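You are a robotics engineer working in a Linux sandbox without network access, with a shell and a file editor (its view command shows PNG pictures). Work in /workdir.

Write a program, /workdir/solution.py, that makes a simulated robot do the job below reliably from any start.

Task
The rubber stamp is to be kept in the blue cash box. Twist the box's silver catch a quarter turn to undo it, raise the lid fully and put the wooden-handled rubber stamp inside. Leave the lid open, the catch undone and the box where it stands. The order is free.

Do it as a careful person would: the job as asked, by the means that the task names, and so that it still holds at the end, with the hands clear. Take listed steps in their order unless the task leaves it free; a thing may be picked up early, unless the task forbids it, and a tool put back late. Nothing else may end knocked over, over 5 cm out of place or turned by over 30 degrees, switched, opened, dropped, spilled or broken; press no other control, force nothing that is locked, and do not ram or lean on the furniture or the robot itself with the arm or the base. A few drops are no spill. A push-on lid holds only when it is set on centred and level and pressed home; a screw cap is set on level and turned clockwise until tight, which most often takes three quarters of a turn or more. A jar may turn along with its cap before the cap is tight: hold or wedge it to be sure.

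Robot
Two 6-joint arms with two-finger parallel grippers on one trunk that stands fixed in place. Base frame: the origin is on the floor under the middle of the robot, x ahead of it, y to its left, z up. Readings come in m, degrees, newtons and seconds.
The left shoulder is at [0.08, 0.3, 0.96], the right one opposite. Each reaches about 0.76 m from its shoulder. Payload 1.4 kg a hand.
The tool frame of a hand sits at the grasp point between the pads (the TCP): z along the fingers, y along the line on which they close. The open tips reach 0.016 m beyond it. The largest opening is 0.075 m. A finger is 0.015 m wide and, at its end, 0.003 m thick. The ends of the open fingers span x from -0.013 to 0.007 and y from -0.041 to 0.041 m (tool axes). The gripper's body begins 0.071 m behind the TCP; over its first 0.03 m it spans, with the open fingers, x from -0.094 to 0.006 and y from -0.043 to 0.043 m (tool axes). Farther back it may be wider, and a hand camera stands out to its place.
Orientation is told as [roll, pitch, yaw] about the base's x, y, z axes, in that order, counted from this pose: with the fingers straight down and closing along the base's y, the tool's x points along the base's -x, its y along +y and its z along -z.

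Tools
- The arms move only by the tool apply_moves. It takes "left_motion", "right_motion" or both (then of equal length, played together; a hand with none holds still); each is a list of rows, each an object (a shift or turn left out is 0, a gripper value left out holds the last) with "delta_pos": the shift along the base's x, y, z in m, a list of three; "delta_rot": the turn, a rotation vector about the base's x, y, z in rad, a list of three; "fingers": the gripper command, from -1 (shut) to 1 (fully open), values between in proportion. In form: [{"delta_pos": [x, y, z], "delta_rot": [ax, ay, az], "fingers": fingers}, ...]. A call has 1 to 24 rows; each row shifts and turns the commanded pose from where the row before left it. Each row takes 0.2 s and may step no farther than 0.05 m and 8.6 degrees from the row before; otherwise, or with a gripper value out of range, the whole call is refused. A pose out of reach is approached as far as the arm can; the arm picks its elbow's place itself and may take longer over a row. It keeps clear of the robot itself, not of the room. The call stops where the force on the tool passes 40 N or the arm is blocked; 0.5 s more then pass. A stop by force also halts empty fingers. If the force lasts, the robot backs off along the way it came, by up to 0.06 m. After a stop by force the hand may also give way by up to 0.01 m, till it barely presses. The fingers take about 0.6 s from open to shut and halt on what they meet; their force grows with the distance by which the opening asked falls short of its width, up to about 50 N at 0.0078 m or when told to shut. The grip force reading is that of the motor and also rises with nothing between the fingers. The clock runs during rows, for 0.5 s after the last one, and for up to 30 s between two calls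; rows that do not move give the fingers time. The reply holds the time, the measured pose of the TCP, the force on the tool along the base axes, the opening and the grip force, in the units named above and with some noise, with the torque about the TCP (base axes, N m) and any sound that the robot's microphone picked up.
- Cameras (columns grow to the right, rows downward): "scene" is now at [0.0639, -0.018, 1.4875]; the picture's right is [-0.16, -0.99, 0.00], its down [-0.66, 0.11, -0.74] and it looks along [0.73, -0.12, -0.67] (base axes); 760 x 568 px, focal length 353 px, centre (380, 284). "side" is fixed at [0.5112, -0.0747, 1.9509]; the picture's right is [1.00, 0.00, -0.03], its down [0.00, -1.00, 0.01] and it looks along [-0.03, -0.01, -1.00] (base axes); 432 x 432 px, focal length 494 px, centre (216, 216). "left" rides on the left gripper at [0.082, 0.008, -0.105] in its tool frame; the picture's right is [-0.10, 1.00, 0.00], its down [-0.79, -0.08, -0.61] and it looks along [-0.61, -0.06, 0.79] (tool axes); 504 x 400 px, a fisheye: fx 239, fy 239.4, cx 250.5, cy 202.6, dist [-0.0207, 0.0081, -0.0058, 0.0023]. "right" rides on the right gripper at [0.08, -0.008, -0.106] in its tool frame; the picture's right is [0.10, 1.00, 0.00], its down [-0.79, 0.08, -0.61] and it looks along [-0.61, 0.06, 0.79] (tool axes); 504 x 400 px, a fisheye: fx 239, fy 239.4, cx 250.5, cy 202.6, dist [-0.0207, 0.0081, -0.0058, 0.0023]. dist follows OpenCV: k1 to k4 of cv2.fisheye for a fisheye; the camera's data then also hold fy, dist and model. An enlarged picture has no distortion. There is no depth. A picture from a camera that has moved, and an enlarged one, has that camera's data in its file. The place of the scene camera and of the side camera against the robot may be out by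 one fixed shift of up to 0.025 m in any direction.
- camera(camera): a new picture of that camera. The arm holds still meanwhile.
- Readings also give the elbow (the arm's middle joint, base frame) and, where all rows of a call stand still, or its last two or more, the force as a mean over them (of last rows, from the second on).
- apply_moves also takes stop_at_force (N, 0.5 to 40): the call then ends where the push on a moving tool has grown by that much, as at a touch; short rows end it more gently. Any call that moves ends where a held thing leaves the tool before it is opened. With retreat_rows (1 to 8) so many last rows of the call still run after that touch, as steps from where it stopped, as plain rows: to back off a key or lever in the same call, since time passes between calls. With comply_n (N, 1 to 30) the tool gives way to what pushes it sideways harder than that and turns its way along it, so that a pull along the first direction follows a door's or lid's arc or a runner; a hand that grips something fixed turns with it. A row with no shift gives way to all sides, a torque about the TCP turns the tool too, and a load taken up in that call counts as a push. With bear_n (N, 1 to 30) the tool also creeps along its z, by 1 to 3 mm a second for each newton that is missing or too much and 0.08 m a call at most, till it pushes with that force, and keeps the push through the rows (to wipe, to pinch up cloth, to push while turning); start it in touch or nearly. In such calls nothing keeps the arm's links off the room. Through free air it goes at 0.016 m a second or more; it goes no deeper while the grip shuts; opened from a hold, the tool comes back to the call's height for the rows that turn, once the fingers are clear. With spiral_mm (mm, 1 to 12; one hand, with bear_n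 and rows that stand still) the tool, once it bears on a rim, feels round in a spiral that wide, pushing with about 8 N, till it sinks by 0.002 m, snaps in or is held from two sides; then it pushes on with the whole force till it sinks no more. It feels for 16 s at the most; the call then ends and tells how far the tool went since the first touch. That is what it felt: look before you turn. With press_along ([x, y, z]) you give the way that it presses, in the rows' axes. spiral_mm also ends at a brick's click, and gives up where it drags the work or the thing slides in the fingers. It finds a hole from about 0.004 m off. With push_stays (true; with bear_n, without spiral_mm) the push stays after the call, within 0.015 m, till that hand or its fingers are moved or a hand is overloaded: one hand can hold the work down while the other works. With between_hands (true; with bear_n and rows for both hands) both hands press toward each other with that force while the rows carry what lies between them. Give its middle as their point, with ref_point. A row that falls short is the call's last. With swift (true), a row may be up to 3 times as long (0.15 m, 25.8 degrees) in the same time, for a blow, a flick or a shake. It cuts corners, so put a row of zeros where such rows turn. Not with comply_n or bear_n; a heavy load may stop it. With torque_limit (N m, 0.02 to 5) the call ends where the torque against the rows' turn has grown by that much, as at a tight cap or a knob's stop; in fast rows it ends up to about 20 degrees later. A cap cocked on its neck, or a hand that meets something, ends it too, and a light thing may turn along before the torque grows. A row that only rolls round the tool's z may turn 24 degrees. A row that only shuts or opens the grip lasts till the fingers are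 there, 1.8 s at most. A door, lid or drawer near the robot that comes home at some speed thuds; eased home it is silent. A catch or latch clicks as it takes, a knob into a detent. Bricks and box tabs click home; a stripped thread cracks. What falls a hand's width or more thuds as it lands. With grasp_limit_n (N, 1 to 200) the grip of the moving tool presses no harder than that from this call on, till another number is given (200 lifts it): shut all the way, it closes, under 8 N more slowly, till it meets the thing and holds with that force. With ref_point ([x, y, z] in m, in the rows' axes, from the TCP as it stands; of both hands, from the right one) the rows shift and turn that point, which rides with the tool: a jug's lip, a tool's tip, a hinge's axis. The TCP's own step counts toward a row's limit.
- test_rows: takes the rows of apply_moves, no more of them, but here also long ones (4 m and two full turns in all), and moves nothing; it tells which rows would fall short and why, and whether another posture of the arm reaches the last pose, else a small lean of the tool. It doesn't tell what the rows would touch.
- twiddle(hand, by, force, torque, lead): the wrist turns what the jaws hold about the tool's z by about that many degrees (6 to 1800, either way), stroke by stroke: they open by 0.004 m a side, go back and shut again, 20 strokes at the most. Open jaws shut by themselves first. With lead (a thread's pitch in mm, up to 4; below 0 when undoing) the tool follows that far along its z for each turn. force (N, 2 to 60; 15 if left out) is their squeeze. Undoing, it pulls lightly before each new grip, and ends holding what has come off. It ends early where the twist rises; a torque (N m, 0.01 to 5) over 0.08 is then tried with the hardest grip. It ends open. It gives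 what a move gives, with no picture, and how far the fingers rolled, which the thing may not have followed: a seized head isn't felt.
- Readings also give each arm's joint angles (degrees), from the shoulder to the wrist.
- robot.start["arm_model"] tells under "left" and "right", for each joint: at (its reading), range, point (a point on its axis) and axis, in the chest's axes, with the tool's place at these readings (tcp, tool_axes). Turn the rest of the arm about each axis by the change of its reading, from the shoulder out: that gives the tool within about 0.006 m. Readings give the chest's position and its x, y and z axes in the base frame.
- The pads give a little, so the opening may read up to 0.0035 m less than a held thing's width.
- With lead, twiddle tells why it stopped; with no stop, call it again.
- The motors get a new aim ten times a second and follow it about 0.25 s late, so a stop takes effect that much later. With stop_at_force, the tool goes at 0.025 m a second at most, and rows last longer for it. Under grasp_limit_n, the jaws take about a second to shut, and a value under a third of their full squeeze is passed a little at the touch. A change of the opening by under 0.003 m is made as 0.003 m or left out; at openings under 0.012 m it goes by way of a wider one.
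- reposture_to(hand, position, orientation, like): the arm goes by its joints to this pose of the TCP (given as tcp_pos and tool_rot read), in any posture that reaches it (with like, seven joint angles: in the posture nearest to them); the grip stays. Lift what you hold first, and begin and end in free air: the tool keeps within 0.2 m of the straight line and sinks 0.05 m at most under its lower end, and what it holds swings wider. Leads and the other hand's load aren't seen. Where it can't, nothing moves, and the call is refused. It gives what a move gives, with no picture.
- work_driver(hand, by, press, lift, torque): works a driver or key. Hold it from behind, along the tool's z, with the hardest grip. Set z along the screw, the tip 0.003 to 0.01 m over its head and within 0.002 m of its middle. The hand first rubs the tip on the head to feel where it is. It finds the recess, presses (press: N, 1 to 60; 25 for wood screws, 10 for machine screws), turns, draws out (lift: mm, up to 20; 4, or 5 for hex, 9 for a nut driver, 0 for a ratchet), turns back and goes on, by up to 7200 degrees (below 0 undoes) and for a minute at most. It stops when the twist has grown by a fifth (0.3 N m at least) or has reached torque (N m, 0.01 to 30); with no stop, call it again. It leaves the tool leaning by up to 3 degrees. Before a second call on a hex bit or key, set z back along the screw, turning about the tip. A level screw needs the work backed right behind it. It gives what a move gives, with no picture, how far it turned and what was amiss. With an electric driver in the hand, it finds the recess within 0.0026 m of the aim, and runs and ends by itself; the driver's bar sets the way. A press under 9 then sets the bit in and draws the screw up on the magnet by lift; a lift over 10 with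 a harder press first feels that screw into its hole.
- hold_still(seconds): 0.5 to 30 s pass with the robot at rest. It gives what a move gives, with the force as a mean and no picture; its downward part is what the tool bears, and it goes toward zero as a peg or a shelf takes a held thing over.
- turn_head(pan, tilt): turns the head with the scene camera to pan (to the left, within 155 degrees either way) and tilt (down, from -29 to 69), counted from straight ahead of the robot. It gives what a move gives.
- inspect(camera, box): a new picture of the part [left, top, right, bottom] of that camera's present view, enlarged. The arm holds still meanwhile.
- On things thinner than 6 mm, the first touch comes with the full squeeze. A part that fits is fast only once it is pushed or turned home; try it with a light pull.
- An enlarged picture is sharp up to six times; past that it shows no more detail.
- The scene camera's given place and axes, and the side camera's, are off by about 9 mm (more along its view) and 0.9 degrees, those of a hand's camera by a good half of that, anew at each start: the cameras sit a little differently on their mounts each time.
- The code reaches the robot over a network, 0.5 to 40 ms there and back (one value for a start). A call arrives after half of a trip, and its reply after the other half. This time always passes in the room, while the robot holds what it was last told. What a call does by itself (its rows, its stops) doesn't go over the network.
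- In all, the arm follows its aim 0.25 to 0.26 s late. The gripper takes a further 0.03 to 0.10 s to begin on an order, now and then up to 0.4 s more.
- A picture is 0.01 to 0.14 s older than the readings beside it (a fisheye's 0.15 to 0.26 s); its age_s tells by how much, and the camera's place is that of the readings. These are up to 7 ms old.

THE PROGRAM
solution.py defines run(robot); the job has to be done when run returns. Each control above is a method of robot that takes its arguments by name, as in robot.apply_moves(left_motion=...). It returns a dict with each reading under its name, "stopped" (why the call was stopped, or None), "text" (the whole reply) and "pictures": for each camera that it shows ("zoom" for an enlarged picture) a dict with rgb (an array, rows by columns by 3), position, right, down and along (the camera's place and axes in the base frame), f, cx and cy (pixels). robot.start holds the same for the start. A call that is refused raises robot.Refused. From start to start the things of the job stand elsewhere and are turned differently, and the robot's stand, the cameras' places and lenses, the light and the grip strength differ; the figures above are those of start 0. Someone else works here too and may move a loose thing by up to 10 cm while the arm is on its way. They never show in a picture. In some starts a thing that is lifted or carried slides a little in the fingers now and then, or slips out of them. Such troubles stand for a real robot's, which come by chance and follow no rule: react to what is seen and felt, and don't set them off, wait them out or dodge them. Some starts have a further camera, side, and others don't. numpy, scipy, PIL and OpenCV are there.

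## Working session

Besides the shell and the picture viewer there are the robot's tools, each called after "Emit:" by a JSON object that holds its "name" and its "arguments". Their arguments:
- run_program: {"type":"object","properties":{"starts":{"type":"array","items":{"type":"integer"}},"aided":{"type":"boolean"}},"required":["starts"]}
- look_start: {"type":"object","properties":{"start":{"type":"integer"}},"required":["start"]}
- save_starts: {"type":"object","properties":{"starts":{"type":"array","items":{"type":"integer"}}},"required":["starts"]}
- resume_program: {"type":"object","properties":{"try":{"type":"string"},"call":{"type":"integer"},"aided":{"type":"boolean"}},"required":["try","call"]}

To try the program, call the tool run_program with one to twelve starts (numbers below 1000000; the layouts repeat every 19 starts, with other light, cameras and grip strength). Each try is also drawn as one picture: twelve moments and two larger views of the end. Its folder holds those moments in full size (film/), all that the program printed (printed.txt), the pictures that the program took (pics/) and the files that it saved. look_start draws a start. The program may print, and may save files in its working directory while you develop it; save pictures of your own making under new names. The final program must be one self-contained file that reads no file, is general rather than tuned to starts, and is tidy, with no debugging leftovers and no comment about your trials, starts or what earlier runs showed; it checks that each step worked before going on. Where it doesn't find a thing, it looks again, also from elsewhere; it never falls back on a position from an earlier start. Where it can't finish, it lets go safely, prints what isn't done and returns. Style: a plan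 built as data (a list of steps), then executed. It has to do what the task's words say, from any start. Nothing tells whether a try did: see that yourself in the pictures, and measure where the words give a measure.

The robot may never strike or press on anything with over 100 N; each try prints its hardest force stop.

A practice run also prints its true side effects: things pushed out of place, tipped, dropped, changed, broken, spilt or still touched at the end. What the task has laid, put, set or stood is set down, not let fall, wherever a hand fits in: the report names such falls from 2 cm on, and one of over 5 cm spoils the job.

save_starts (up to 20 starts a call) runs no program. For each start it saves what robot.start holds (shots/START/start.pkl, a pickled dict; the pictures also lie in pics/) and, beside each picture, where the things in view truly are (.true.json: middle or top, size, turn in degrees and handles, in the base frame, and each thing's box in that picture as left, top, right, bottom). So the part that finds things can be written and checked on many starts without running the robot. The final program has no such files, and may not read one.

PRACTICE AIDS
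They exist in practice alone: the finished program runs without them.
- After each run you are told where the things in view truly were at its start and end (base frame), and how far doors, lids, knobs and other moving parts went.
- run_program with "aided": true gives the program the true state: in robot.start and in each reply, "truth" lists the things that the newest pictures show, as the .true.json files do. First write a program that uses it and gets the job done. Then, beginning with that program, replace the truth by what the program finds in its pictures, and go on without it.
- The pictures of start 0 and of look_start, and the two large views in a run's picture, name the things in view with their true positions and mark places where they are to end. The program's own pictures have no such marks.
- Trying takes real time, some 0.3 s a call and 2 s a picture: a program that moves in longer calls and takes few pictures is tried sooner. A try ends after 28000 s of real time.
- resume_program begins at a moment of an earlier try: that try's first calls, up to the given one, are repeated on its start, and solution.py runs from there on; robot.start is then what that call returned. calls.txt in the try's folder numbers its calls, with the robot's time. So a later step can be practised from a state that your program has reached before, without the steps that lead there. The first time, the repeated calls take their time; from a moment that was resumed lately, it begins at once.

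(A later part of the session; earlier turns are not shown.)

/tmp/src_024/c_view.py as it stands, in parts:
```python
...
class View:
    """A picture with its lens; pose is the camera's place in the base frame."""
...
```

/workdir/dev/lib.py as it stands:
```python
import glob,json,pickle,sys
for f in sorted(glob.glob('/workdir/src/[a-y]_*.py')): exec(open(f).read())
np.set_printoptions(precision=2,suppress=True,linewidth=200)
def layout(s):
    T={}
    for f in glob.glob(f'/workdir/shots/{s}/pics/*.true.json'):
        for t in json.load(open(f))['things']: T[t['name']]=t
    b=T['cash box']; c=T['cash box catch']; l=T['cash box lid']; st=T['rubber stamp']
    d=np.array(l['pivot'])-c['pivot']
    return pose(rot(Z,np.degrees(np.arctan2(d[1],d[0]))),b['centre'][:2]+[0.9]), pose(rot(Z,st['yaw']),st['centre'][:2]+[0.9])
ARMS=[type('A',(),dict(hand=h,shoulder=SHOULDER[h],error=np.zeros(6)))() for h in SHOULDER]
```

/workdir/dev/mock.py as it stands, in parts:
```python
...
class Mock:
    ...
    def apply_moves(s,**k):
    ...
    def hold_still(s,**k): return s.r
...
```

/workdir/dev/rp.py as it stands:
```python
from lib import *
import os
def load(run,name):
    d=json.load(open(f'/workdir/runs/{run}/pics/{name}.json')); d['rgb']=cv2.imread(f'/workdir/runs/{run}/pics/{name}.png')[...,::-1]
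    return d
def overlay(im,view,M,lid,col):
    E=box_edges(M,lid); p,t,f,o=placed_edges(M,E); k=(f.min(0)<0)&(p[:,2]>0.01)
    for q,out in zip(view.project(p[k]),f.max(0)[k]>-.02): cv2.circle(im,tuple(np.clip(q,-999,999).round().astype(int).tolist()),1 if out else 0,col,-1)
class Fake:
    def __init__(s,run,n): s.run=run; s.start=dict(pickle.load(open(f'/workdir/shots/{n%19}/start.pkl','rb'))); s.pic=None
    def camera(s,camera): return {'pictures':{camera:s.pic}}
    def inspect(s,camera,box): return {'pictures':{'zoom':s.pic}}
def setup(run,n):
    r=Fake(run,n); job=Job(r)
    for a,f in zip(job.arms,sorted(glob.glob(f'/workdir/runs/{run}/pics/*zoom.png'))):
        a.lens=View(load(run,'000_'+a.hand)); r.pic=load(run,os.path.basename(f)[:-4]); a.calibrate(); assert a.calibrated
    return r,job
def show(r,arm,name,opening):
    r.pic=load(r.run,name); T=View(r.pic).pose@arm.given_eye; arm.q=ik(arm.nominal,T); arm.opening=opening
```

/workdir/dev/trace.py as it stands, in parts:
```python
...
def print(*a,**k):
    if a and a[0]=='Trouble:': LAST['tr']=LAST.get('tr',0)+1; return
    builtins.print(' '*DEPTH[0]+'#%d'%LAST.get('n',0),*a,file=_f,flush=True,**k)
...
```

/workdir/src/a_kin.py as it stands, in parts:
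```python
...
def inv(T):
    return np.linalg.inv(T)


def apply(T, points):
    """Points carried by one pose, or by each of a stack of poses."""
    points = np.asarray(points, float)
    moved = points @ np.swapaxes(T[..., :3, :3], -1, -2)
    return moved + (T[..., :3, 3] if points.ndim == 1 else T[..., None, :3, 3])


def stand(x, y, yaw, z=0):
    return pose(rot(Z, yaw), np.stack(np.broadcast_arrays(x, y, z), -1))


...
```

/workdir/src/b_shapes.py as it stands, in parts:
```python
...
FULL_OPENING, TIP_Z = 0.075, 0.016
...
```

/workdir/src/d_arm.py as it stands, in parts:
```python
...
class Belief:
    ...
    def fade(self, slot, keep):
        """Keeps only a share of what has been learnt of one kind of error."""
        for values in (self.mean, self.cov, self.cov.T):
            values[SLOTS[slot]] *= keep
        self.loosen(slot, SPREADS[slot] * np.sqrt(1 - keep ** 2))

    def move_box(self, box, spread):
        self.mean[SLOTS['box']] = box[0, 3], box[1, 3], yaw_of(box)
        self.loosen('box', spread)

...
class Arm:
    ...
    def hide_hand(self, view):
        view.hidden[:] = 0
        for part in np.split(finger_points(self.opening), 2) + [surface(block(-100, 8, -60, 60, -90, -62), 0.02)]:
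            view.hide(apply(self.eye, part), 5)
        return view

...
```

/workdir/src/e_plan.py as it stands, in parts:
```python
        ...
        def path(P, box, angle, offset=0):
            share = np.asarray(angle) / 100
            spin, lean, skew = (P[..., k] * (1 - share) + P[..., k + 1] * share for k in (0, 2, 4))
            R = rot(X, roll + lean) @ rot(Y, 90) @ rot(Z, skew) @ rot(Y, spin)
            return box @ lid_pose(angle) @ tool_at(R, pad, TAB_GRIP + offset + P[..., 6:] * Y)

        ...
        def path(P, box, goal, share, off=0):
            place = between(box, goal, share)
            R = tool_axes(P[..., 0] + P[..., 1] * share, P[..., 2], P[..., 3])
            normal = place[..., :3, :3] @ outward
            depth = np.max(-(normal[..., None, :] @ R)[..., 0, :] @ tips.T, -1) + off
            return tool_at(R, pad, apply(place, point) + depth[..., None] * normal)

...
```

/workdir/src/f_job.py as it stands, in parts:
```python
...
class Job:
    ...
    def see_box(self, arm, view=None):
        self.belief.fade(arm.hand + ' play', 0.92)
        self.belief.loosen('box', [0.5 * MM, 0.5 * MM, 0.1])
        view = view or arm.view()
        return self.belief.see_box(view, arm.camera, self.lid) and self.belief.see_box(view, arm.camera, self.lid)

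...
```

```bash
cd /workdir; cat > solution.py <<'E'
def run(robot):
    r=robot.start
    for k in range(4):
        print(r['clock'],r['left_tcp_pos'],r['left_tool_rot'],r['left_joint angles'],r['left_force'])
        p=robot.camera(camera='left')['pictures']['left']; print(p['position'],p['age_s'])
        r=robot.hold_still(seconds=0.5)
    for dz in (0.01,0.01,-0.01,-0.01,-0.01):
        r=robot.apply_moves(left_motion=[{'delta_pos':[0,0,dz]}]); r=robot.hold_still(seconds=0.5)
        print(r['clock'],r['left_tcp_pos'],r['left_tool_rot'],r['left_joint angles'],r['left_force'])
        p=robot.camera(camera='left')['pictures']['left']; print(p['position'],p['age_s'])
E
```

```text
(no output)
```

Emit:
{"name": "resume_program", "arguments": {"try": "024_start42", "call": 83}}

```text
start 42: the program ran to its end; ended at 195 s after 23 calls; force stops 0; side effects: none; picture: runs/027_start42/film.png
truly, at the start (base frame, m): cash box catch middle [0.769, 0.175, 0.937], turned to 0.0 degrees (shut 0.0, open 90.0); cash box lid middle [0.706, 0.107, 0.976], turned to -0.0 degrees (shut 0.0, open 105.0); rubber stamp middle [0.591, -0.117, 0.939], turned -76.0 degrees; cash box middle [0.706, 0.102, 0.927], turned -129.0 degrees; stock card middle [0.57, 0.44, 0.9], turned -90.0 degrees; top side drawer unit drawer middle [0.712, 0.25, 0.773], slid to 0.0 (shut 0.0, open 0.475); microfibre cloth middle [0.701, -0.479, 0.903], its own corners [[0.531, -0.645, 0.903], [0.855, -0.647, 0.904], [0.863, -0.324, 0.903], [0.54, -0.322, 0.905]], 100% lying open; ink pad middle [0.76, 0.35, 0.908], turned 0.0 degrees; coin middle [0.78, -0.14, 0.901], turned 60.0 degrees; side cupboard door middle [0.515, -0.352, 0.485], turned to 0.0 degrees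 (shut 0.0, open 108.0); second side drawer unit drawer middle [0.712, 0.25, 0.619], slid to 0.0 (shut 0.0, open 0.475); coin middle [0.78, -0.1, 0.901], turned 30.0 degrees
truly, at the end (base frame, m): cash box catch middle [0.739, 0.17, 0.937], turned to 0.0 degrees (shut 0.0, open 90.0); cash box lid middle [0.695, 0.088, 0.976], turned to -0.0 degrees (shut 0.0, open 105.0); rubber stamp middle [0.591, -0.117, 0.939], turned -76.0 degrees; cash box middle [0.695, 0.084, 0.927], turned -116.0 degrees; ink pad middle [0.76, 0.35, 0.908], turned 0.0 degrees; top side drawer unit drawer middle [0.712, 0.25, 0.773], slid to 0.0 (shut 0.0, open 0.475); stapler arm middle [0.981, 0.33, 0.941], turned to -0.0 degrees (shut 0.0, open 9.0); stapler middle [0.98, 0.33, 0.916], turned 5.0 degrees; coin middle [0.78, -0.06, 0.901], turned 0.0 degrees; stock card middle [0.57, 0.44, 0.9], turned -90.0 degrees; coin middle [0.78, -0.1, 0.901], turned 30.0 degrees; tape dispenser middle [1.0, 0.46, 0.936], turned -90.0 degrees; coin middle [0.78, -0.14, 0.901], turned 60.0 degrees; second side drawer unit drawer middle [0.712, 0.25, 0.619], slid to 0.0 (shut 0.0, open 0.475); microfibre cloth middle [0.701, -0.479, 0.903], its own corners [[0.531, -0.645, 0.903], [0.855, -0.647, 0.904], [0.863, -0.324, 0.903], [0.54, -0.322, 0.905]], 100% lying open; box lid middle [0.95, -0.17, 0.997], turned -90.0 degrees
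truly, parts that move: cash box catch turns from 0 (shut) to 90 (open) degrees: 0 at the start, 0 to 0 on the way, 0 at the end; cash box lid turns from 0 (shut) to 105 (open) degrees: -0 at the start, -0 to -0 on the way, -0 at the end; top side drawer unit drawer slides from 0 (shut) to 475 (open) mm: 0 at the start, 0 to 0 on the way, 0 at the end; side cupboard door turns from 0 (shut) to 108 (open) degrees: 0 at the start, 0 to 0 on the way, 0 at the end; second side drawer unit drawer slides from 0 (shut) to 475 (open) mm: 0 at the start, 0 to 0 on the way, 0 at the end; stapler arm turns from 0 (shut) to 9 (open) degrees: -0 at the start, -0 to -0 on the way, -0 at the end
182.1 [0.7639, 0.2173, 1.0012] [-72.7, 9.6, 60.2] [-4.0, 75.3, 0.0, 18.8, 16.9, 55.1, 87.7] [7.3, 0.8, -1.2]
[0.6372 0.2043 1.0376] 0.2
183.1 [0.7644, 0.2171, 1.0025] [-73.2, 9.3, 60.0] [-4.0, 75.4, 0.0, 18.7, 16.3, 55.0, 87.7] [5.1, 0.9, -1.3]
[0.6374 0.2043 1.0382] 0.209
184.2 [0.764, 0.2169, 0.9967] [-72.6, 9.7, 60.1] [-3.9, 75.4, 0.0, 19.6, 16.2, 55.0, 87.7] [4.3, 2.1, -1.2]
[0.6376 0.2042 1.0341] 0.207
185.2 [0.764, 0.2168, 0.9968] [-72.6, 9.7, 60.1] [-3.9, 75.4, 0.0, 19.6, 16.2, 55.0, 87.7] [4.0, 0.2, -1.4]
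[0.6376 0.2042 1.0341] 0.186
188.1 [0.7613, 0.2167, 1.0259] [-74.2, 8.6, 60.0] [-3.9, 73.8, 0.0, 17.5, 17.9, 55.2, 87.7] [-5.0, 0.0, 1.5]
[0.6339 0.2034 1.059 ] 0.194
189.9 [0.7618, 0.2168, 1.0296] [-74.6, 8.3, 59.9] [-3.9, 73.8, 0.0, 17.0, 17.9, 55.2, 87.7] [-4.4, -0.1, 0.9]
[0.6338 0.2036 1.0615] 0.187
191.7 [0.7627, 0.2166, 1.0183] [-74.7, 8.1, 59.8] [-3.9, 71.8, 0.0, 23.6, 13.2, 55.2, 87.5] [3.6, 0.3, 1.6]
[0.635  0.2036 1.0497] 0.213
193.5 [0.7622, 0.2165, 1.0083] [-74.5, 8.3, 59.9] [-3.9, 70.4, 0.0, 28.5, 9.9, 55.2, 87.5] [-4.7, 0.4, 0.2]
[0.6343 0.2036 1.0401] 0.215
195.3 [0.7611, 0.2162, 0.997] [-74.1, 8.5, 59.9] [-3.9, 69.4, 0.0, 32.9, 7.0, 55.2, 87.5] [-7.6, 0.1, 0.0]
[0.6332 0.2033 1.03  ] 0.208
```

```bash
cd /workdir/dev; ls ../runs/027_start42/pics | grep left.png | tr '\n' ' '; cat > t5.py <<'E'
from rp import *
import copy
r,job=setup('024_start42',42); b=job.belief; a=job.left
b.move_box(stand(.695,.084,-116,0.9),[.001,.001,.5]); job.box_found=True
tip=lambda: apply(inv(job.box)@a.tool,TIP_Z*Z)*1e3
show(r,a,'097_left',0.075); job.see_box(a,a.hide_hand(View(r.pic))); m,c=b.mean.copy(),b.cov.copy()
r.run='027_start42'
for f in sorted(glob.glob('../runs/027_start42/pics/*left.png')):
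    n=os.path.basename(f)[:-4]; b.mean,b.cov=m.copy(),c.copy()
    show(r,a,n,0.075); v=a.hide_hand(View(r.pic)); b.fade('left play',.5); t0=tip()
    ok=job.see_box(a,v); print(n,ok,a.q.round(1),t0,tip()-t0)
E
python3 t5.py
```

```text
101_left.png 103_left.png 105_left.png 107_left.png 112_left.png 115_left.png 118_left.png 121_left.png 124_left.png 101_left False [  4.   75.7  17.5  17.4 -34.9 -87.5] [-140.67   13.27  111.88] [ 0.    0.   -0.07]
103_left True [  4.   75.7  17.5  16.8 -34.9 -87.5] [-140.82   13.77  114.  ] [ 1.21 -1.12  8.39]
105_left True [  3.9  76.1  17.6  17.1 -34.9 -87.5] [-140.6    13.81  107.37] [ 3.42  0.87 -9.46]
107_left True [  3.9  76.1  17.6  17.1 -34.9 -87.5] [-140.58   13.82  107.46] [ 3.47  0.86 -9.53]
112_left False [  3.9  73.5  17.2  17.8 -34.8 -87.6] [-138.71   11.02  140.34] [ 0.    0.   -0.07]
115_left True [  3.9  73.2  17.1  17.5 -34.8 -87.6] [-138.86   10.84  145.46] [-1.54  1.25 -7.  ]
118_left True [  3.9  73.1  21.   14.6 -34.8 -87.4] [-139.93   12.95  127.11] [ 2.52  0.62 -5.95]
121_left True [  3.9  71.   27.3  10.8 -34.8 -87.4] [-139.59   12.27  116.71] [ 1.84  0.51 -3.7 ]
124_left True [  3.9  69.7  32.    7.6 -34.8 -87.4] [-138.77   11.34  105.71] [ 1.25  0.42 -3.67]
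```

```bash
cd /workdir; wc -l src/*.py; cat src/a_kin.py src/d_arm.py
```

```text
  151 src/a_kin.py
  134 src/b_shapes.py
  345 src/c_view.py
  218 src/d_arm.py
  318 src/e_plan.py
  666 src/f_job.py
   45 src/g_run.py
 1877 total
import itertools
from collections import namedtuple

import cv2
import numpy as np
from scipy.ndimage import gaussian_filter1d, map_coordinates
from scipy.spatial.transform import Rotation

MM = 1e-3
X, Y, Z = np.eye(3)


class Trouble(Exception):
    """A step did not work out; the message says why."""


# ---------------------------------------------------------------- poses

def rot(axis, degrees):
    K, angle = np.cross(np.eye(3), axis), np.radians(degrees)[..., None, None]
    return np.eye(3) + np.sin(angle) * K + (1 - np.cos(angle)) * (K @ K)


def pose(R=np.eye(3), p=np.zeros(3)):
    p = np.asarray(p, float)
    T = np.zeros(np.broadcast_shapes(R.shape[:-2], p.shape[:-1]) + (4, 4))
    T[..., :3, :3], T[..., :3, 3], T[..., 3, 3] = R, p, 1
    return T


def inv(T):
    return np.linalg.inv(T)


def apply(T, points):
    """Points carried by one pose, or by each of a stack of poses."""
    points = np.asarray(points, float)
    moved = points @ np.swapaxes(T[..., :3, :3], -1, -2)
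    return moved + (T[..., :3, 3] if points.ndim == 1 else T[..., None, :3, 3])


def stand(x, y, yaw, z=0):
    return pose(rot(Z, yaw), np.stack(np.broadcast_arrays(x, y, z), -1))


def yaw_of(T):
    return np.degrees(np.arctan2(T[1, 0], T[0, 0]))


def turn_about(point, R):
    return pose(R, point - R @ point)


def twist(x, about):
    """The small motion x (shift, rotation vector) about a point."""
    return pose(p=x[:3]) @ turn_about(about, Rotation.from_rotvec(x[3:]).as_matrix())


def difference(A, B):
    """Shift and rotation vector that lead from pose B to pose A."""
    return np.r_[A[:3, 3] - B[:3, 3], Rotation.from_matrix(A[:3, :3] @ B[:3, :3].T).as_rotvec()]


def unit(v):
    return v / np.linalg.norm(v, axis=-1, keepdims=True)


def dot(a, b):
    return np.sum(a * b, -1)


def ramp(a, low, high):
    return np.clip((a - low) / (high - low), 0, 1)


def search(score, middle, span, first=400, size=60, rounds=7):
    """The best row of parameters within middle +- span and its score, by random trials that close in."""
    random, middle, span = np.random.default_rng(0), np.asarray(middle, float), np.asarray(span, float)
    trials = np.vstack([middle, middle + span * random.uniform(-1, 1, (first, len(span)))])
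    for k in range(rounds):
        best = trials[np.argsort(-score(trials))[:size // 8]]
        trials = np.resize(best, (size, len(span))) + random.normal(size=(size, len(span))) * span * 0.2 * 0.7 ** k
        trials = np.vstack([best, np.clip(trials, middle - span, middle + span)])
    scores = score(trials)
    return trials[np.argmax(scores)], scores.max()


# ---------------------------------------------------------------- the arms

SHOULDER = {'left': np.array([0.06, 0.3, 0.96]), 'right': np.array([0.06, -0.3, 0.96])}
UPPER_ARM, FOREARM, WRIST, PALM = 0.264, np.array([0.245, 0, 0.06]), 0.074, np.array([0.044, 0, 0.1663])
Q_LOW, Q_HIGH = np.array([-148, -88, 18, -88, -88, -118.]), np.array([148, 118, 175, 88, 88, 118.])
LEAST_BEND = 4.24

# Joint angles are readings. The functions here take anything for an arm that tells, as a Build does,
# where its shoulder lies and what has to be added to its readings.
Build = namedtuple('Build', 'shoulder error')


def chain(arm, q):
    """Tool pose, the joints' places and the wrist link's axes at joint angles q (degrees)."""
    q = q + arm.error
    R = rot(Z, q[..., 0])
    joints = [arm.shoulder + R @ (0.02 * X)]
    for angle, link in ((q[..., 1], UPPER_ARM * Z), (q[..., 2] - 90, FOREARM), (q[..., 3], WRIST * X)):
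        R = R @ rot(Y, angle)
        joints.append(joints[-1] + R @ link)
    tool = R @ rot(Z, q[..., 4]) @ rot(X, q[..., 5]) @ rot(Y, 90)
    return pose(tool, joints[-1] + tool @ PALM), joints, R


def fk(arm, q):
    return chain(arm, q)[0]


def ik(arm, T):
    """Joint angles for tool poses; past the arm's reach the elbow angle falls below its limit."""
    x, y, z = T[..., :3, 0], T[..., :3, 1], T[..., :3, 2]
    w = T[..., :3, 3] - T[..., :3, :3] @ PALM - arm.shoulder
    swing = np.arctan2(w[..., 1], w[..., 0])
    c, s = np.cos(swing), np.sin(swing)
    pitch = np.arctan2(-z[..., 2], c * z[..., 0] + s * z[..., 1])
    out = np.hypot(w[..., 0], w[..., 1]) - 0.02 - WRIST * np.cos(pitch)
    height = w[..., 2] + WRIST * np.sin(pitch)
    span, fore = np.hypot(out, height), np.linalg.norm(FOREARM)
    longest = np.sqrt(UPPER_ARM ** 2 + fore ** 2 + 2 * UPPER_ARM * fore * np.cos(np.radians(LEAST_BEND)))
    bend = np.arccos(np.clip((np.minimum(span, longest) ** 2 - UPPER_ARM ** 2 - fore ** 2) / (2 * UPPER_ARM * fore), -1, 1))
    lean = np.arctan2(out, height) - np.arctan2(fore * np.sin(bend), UPPER_ARM + fore * np.cos(bend))
    elbow = bend + np.arctan2(FOREARM[2], FOREARM[0])
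    up = np.stack([c * np.sin(pitch), s * np.sin(pitch), np.cos(pitch)], -1)
    q = np.degrees(np.stack([swing, lean, elbow, pitch - lean - elbow + np.pi / 2,
                             np.arcsin(np.clip(c * z[..., 1] - s * z[..., 0], -1, 1)),
                             np.arctan2(np.sum(y * up, -1), -np.sum(x * up, -1))], -1))
    q = (q - arm.error + 180) % 360 - 180
    q[..., 2] -= np.maximum(span - longest, 0) / MM
    return q


def nearest_angles(arm, T):
    """The joint angles within their limits that come closest to tool poses."""
    return np.clip(ik(arm, T), Q_LOW, Q_HIGH)


def jacobian(arm, q):
    """The tool's shift and turn for each degree of each joint."""
    return np.stack([difference(moved, fk(arm, q)) / 0.01 for moved in fk(arm, q + 0.01 * np.eye(6))], 1)


def joint_room(q):
    """Degrees to the nearest joint limit."""
    return np.minimum(q - Q_LOW, Q_HIGH - q).min(-1)


# ---------------------------------------------------------------- what is known

# Each joint's reading has a fixed offset, and some play and sag that change as the arm moves (degrees).
# Each camera is off its given place by a shift and a turn (m, rad).
OFFSET, PLAY = np.array([0.6, 0.3, 0.4, 3, 1.8, 1.8]), np.array([0.15, 0.2, 0.3, 0.3, 0.4, 0.3])
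MOUNT, HEAD = np.array([0.0035, 0.0035, 0.0065, 0.008, 0.008, 0.008]), np.repeat([0.016, 0.013], 3)
SPREADS = {'left offset': OFFSET, 'left play': PLAY, 'left mount': MOUNT,
           'right offset': OFFSET, 'right play': PLAY, 'right mount': MOUNT, 'head': HEAD, 'box': np.zeros(3)}
SLOTS = {name: np.s_[6 * k:6 * k + 6] for k, name in enumerate(SPREADS)}


class Belief:
    """A Kalman filter over the errors of the joints' readings and the cameras' places, and the box's x, y and yaw."""

    def __init__(self):
        self.cov = np.diag(np.concatenate(list(SPREADS.values())) ** 2)
        self.mean = np.zeros(len(self.cov))

    def part(self, slot, mean=None):
        return (self.mean if mean is None else mean)[SLOTS[slot]]

    def box(self, mean=None):
        return stand(*self.part('box', mean), TABLE_Z)

    def loosen(self, slot, spread):
        self.cov[SLOTS[slot], SLOTS[slot]] += np.diag(np.square(spread))

    def fade(self, slot, keep):
        """Keeps only a share of what has been learnt of one kind of error."""
        for values in (self.mean, self.cov, self.cov.T):
            values[SLOTS[slot]] *= keep
        self.loosen(slot, SPREADS[slot] * np.sqrt(1 - keep ** 2))

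    def move_box(self, box, spread):
        self.mean[SLOTS['box']] = box[0, 3], box[1, 3], yaw_of(box)
        self.loosen('box', spread)

    def slopes(self, predict):
        now = predict(self.mean)
        return np.stack([(predict(self.mean + 1e-5 * e) - now) / 1e-5 for e in np.eye(len(self.mean))], 1)

    def take_in(self, predict, seen, noise):
        """Takes in a measurement that predict gives for a state of the filter. False if it is too unlikely."""
        H, surprise = self.slopes(predict), seen - predict(self.mean)
        weights = inv(H @ self.cov @ H.T + noise ** 2 * np.eye(len(H)))
        if surprise @ weights @ surprise > 40:
            return False
        gain = self.cov @ H.T @ weights
        self.mean += gain @ surprise
        self.cov -= gain @ H @ self.cov
        return True

    def see_box(self, view, camera, lid):
        """Fits the box's edges in a picture; camera gives its pose for a state of the filter. False if they are not there."""
        M = inv(camera(self.mean)) @ self.box()
        H = self.slopes(lambda mean: difference(inv(camera(mean)) @ self.box(mean), M))
        root = np.linalg.cholesky(H @ self.cov @ H.T + np.diag(np.repeat([0.5 * MM, 0.003], 3) ** 2))
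        u, cov, share = fit_edges(view, lambda u: twist(root @ u, M[:3, 3]) @ M, np.ones(6), box_edges(M, lid))
        if share < 0.7:
            return False
        gain = self.cov @ H.T @ inv(root).T
        self.mean += gain @ u
        self.cov -= gain @ (np.eye(6) - cov) @ gain.T
        return True


# ---------------------------------------------------------------- moving the arms

FRICTION_LAG = np.array([0.17, 0.55, 0.4, 0.25, 0.3, 0.22])
STIFFNESS = np.array([90, 90, 90, 20, 20, 15.])
MOST_GIVE = 0.064
TIP_ZOOM = [160, 130, 350, 280]


def rows_needed(arm, path, pace):
    """How many rows of apply_moves each small step of a path of joint angles takes, at pace degrees a row."""
    tools = fk(arm, path)
    shift = np.linalg.norm(np.diff(tools[:, :3, 3], axis=0), axis=1)
    turn = np.linalg.norm(np.diff(tools[:, :3, :3], axis=0), axis=(1, 2)) / np.sqrt(2)
    return np.max([np.abs(np.diff(path, axis=0)).max(1) / pace, shift / 0.046, np.degrees(turn) / 8], 0)


def drive(paths, pace=6.5):
    """Leads one arm or both through rows of joint angles, by at most pace degrees a row."""
    arms = list(paths)
    qs = [np.array([nearest_angles(arm.nominal, arm.aim) for arm in arms])]
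    for goals in zip(*paths.values()):
        goals = np.array([arm.command(q) for arm, q in zip(arms, goals)])
        rows = max(8 * rows_needed(arm.nominal, np.linspace(qs[-1][k], goals[k], 9), pace).max() for k, arm in enumerate(arms))
        qs += list(np.linspace(qs[-1], goals, 2 + int(rows))[1:])
    for first in range(1, len(qs), 24):
        motions = {}
        for k, arm in enumerate(arms):
            aims = [arm.aim] + [fk(arm.nominal, q[k]) for q in qs[first:first + 24]]
            steps = [difference(after, before).tolist() for before, after in zip(aims, aims[1:])]
            motions[arm.hand + '_motion'] = [{'delta_pos': step[:3], 'delta_rot': step[3:]} for step in steps]
            arm.aim = aims[-1]
        reply = arms[0].robot.apply_moves(**motions)
        cut_short = reply['stopped'] or ('a pose was out of reach' if 'out of reach' in reply['text'] else None)
        for arm in arms:
            arm.take(reply)
            arm.settled = False
            if cut_short:
                arm.aim, arm.aim_known = arm.read_pose, False
        if cut_short:
            raise Trouble(cut_short)


class Arm:
    """One arm, as far as its camera has shown how it truly is."""

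    def __init__(self, robot, hand, belief):
        self.robot, self.hand, self.belief, self.nominal = robot, hand, belief, Build(SHOULDER[hand], np.zeros(6))
        self.take(robot.start)
        self.first_q, self.aim, self.aim_known, self.calibrated, self.settled = self.q, self.read_pose, False, False, True
        self.lag = np.array([-FRICTION_LAG, FRICTION_LAG])
        self.lens = View(robot.start['pictures'][hand])
        self.given_eye = inv(self.lens.pose) @ self.read_pose

    def take(self, reply):
        R = Rotation.from_euler('xyz', reply[self.hand + '_tool_rot'], degrees=True).as_matrix() @ rot(Y, 180)
        self.read_pose = pose(R, reply[self.hand + '_tcp_pos'])
        self.q = ik(self.nominal, self.read_pose)
        self.q[2] = max(self.q[2], Q_LOW[2])
        self.opening = reply[self.hand + '_opening']

    def build(self, mean=None):
        """The arm in a state of the filter. In its first posture the offsets leave the fingertips where they are read."""
        offset, play = (self.belief.part(self.hand + kind, mean) for kind in (' offset', ' play'))
        read, true = fk(self.nominal, np.array([self.first_q, self.first_q + offset]))[:, :3, 3]
        return Build(self.nominal.shoulder + read - true, offset + play)

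    def mounted_eye(self, mean=None):
        """The tool's pose in the frame of the hand's camera."""
        return twist(self.belief.part(self.hand + ' mount', mean), np.zeros(3)) @ self.given_eye

    def camera(self, mean=None):
        return fk(self.build(mean), self.q) @ inv(self.mounted_eye(mean))

    shoulder = property(lambda self: self.build().shoulder)
    error = property(lambda self: self.build().error)
    tool = property(lambda self: fk(self, self.q))
    eye = property(mounted_eye)

    def command(self, q):
        """The nearest joint angles that can be asked for. An elbow that is too straight is bent with the tool kept in line."""
        return np.clip(ik(self.nominal, fk(self.nominal, q)) if q[2] < Q_LOW[2] else q, Q_LOW, Q_HIGH)

    def anchor(self):
        """In free air, sets the commanded pose outright if it is not known."""
        if not self.aim_known:
            angles = Rotation.from_matrix(self.aim[:3, :3] @ rot(Y, 180)).as_euler('xyz', degrees=True)
            self.take(self.robot.reposture_to(hand=self.hand, position=self.aim[:3, 3].tolist(), orientation=angles.tolist()))
            self.aim_known = True

    def travel(self, path):
        """A move through free air, after which the joints' lag and play are no longer as well known."""
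        self.belief.fade(self.hand + ' play', np.exp(-np.abs(path[-1] - self.q).max() / 80))
        self.lag = np.array([-FRICTION_LAG, FRICTION_LAG]) + self.lag.mean(0) / 2
        drive({self: path})

    def leads(self, tools, forces=None, pad=TIP_Z * Z):
        """Commands for tool poses: ahead of each joint by its lag, and by its give under a force at a point of the tool."""
        path, last = [], self.q
        for k, tool in enumerate(tools):
            q = nearest_angles(self, tool)
            up = ramp(q - last, -0.12, 0.12)
            path.append(q + (1 - up) * self.lag[0] + up * self.lag[1])
            if forces is not None:
                J = jacobian(self, q)
                give = np.degrees(np.degrees(np.r_[forces[k], np.cross(tool[:3, :3] @ pad, forces[k])] @ J) / STIFFNESS)
                path[-1] += give / max(np.linalg.norm(J[:3] @ give) / MOST_GIVE, 1)
            last = q
        return path

    def slide(self, tools, forces=None, pad=TIP_Z * Z, pace=1.5):
        drive({self: self.leads(tools, forces, pad)}, pace)

    def creep(self, tool, tries=2, within=MM):
        """A short, exact move in free air. It learns how far each joint trails its command, going down and going up."""
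        goal, weights = nearest_angles(self, tool), np.repeat([1, 0.15], 3)
        tool, J = fk(self, goal), weights[:, None] * jacobian(self, goal)
        for _ in range(tries):
            up = ramp(goal - self.q, -0.12, 0.12)
            self.slide([tool])
            short = np.linalg.solve(J.T @ J + (0.5 * MM) ** 2 * np.eye(6), J.T @ (weights * difference(tool, self.tool)))
            lag = np.clip(self.lag + 0.7 * np.array([1 - up, up]) * short, -2, 2)
            self.lag = np.array([np.minimum(lag[0], lag.mean(0)), np.maximum(lag[1], lag.mean(0))])
            if np.linalg.norm(self.tool[:3, 3] - tool[:3, 3]) < within:
                break

    def grip(self, opening, newtons=200):
        rows = [{'fingers': 2 * min(opening / FULL_OPENING, 1) - 1}]
        self.take(self.robot.apply_moves(**{self.hand + '_motion': rows}, grasp_limit_n=newtons))

    def hide_hand(self, view):
        view.hidden[:] = 0
        for part in np.split(finger_points(self.opening), 2) + [surface(block(-100, 8, -60, 60, -90, -62), 0.02)]:
            view.hide(apply(self.eye, part), 5)
        return view

    def view(self, zoom=None):
        """A picture from the hand. It is older than the readings, so the arm first has to come to rest."""
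        if not self.settled:
            self.take(self.robot.hold_still(seconds=0.5))
            self.settled = True
        return self.hide_hand(take_picture(self.robot, self.hand, zoom))

    def calibrate(self):
        """Finds from the open fingertips how the camera sits on the hand."""
        view = self.view(TIP_ZOOM)
        seen = find_fingertips(view)
        if seen is None:
            return
        tips = np.array([[5 * MM, side * (self.opening / 2 + 2.3 * MM), TIP_Z] for side in (-1, 1)])
        self.calibrated = self.belief.take_in(lambda mean: view.project(apply(self.mounted_eye(mean), tips)).ravel(), seen.ravel(), 0.7)
```

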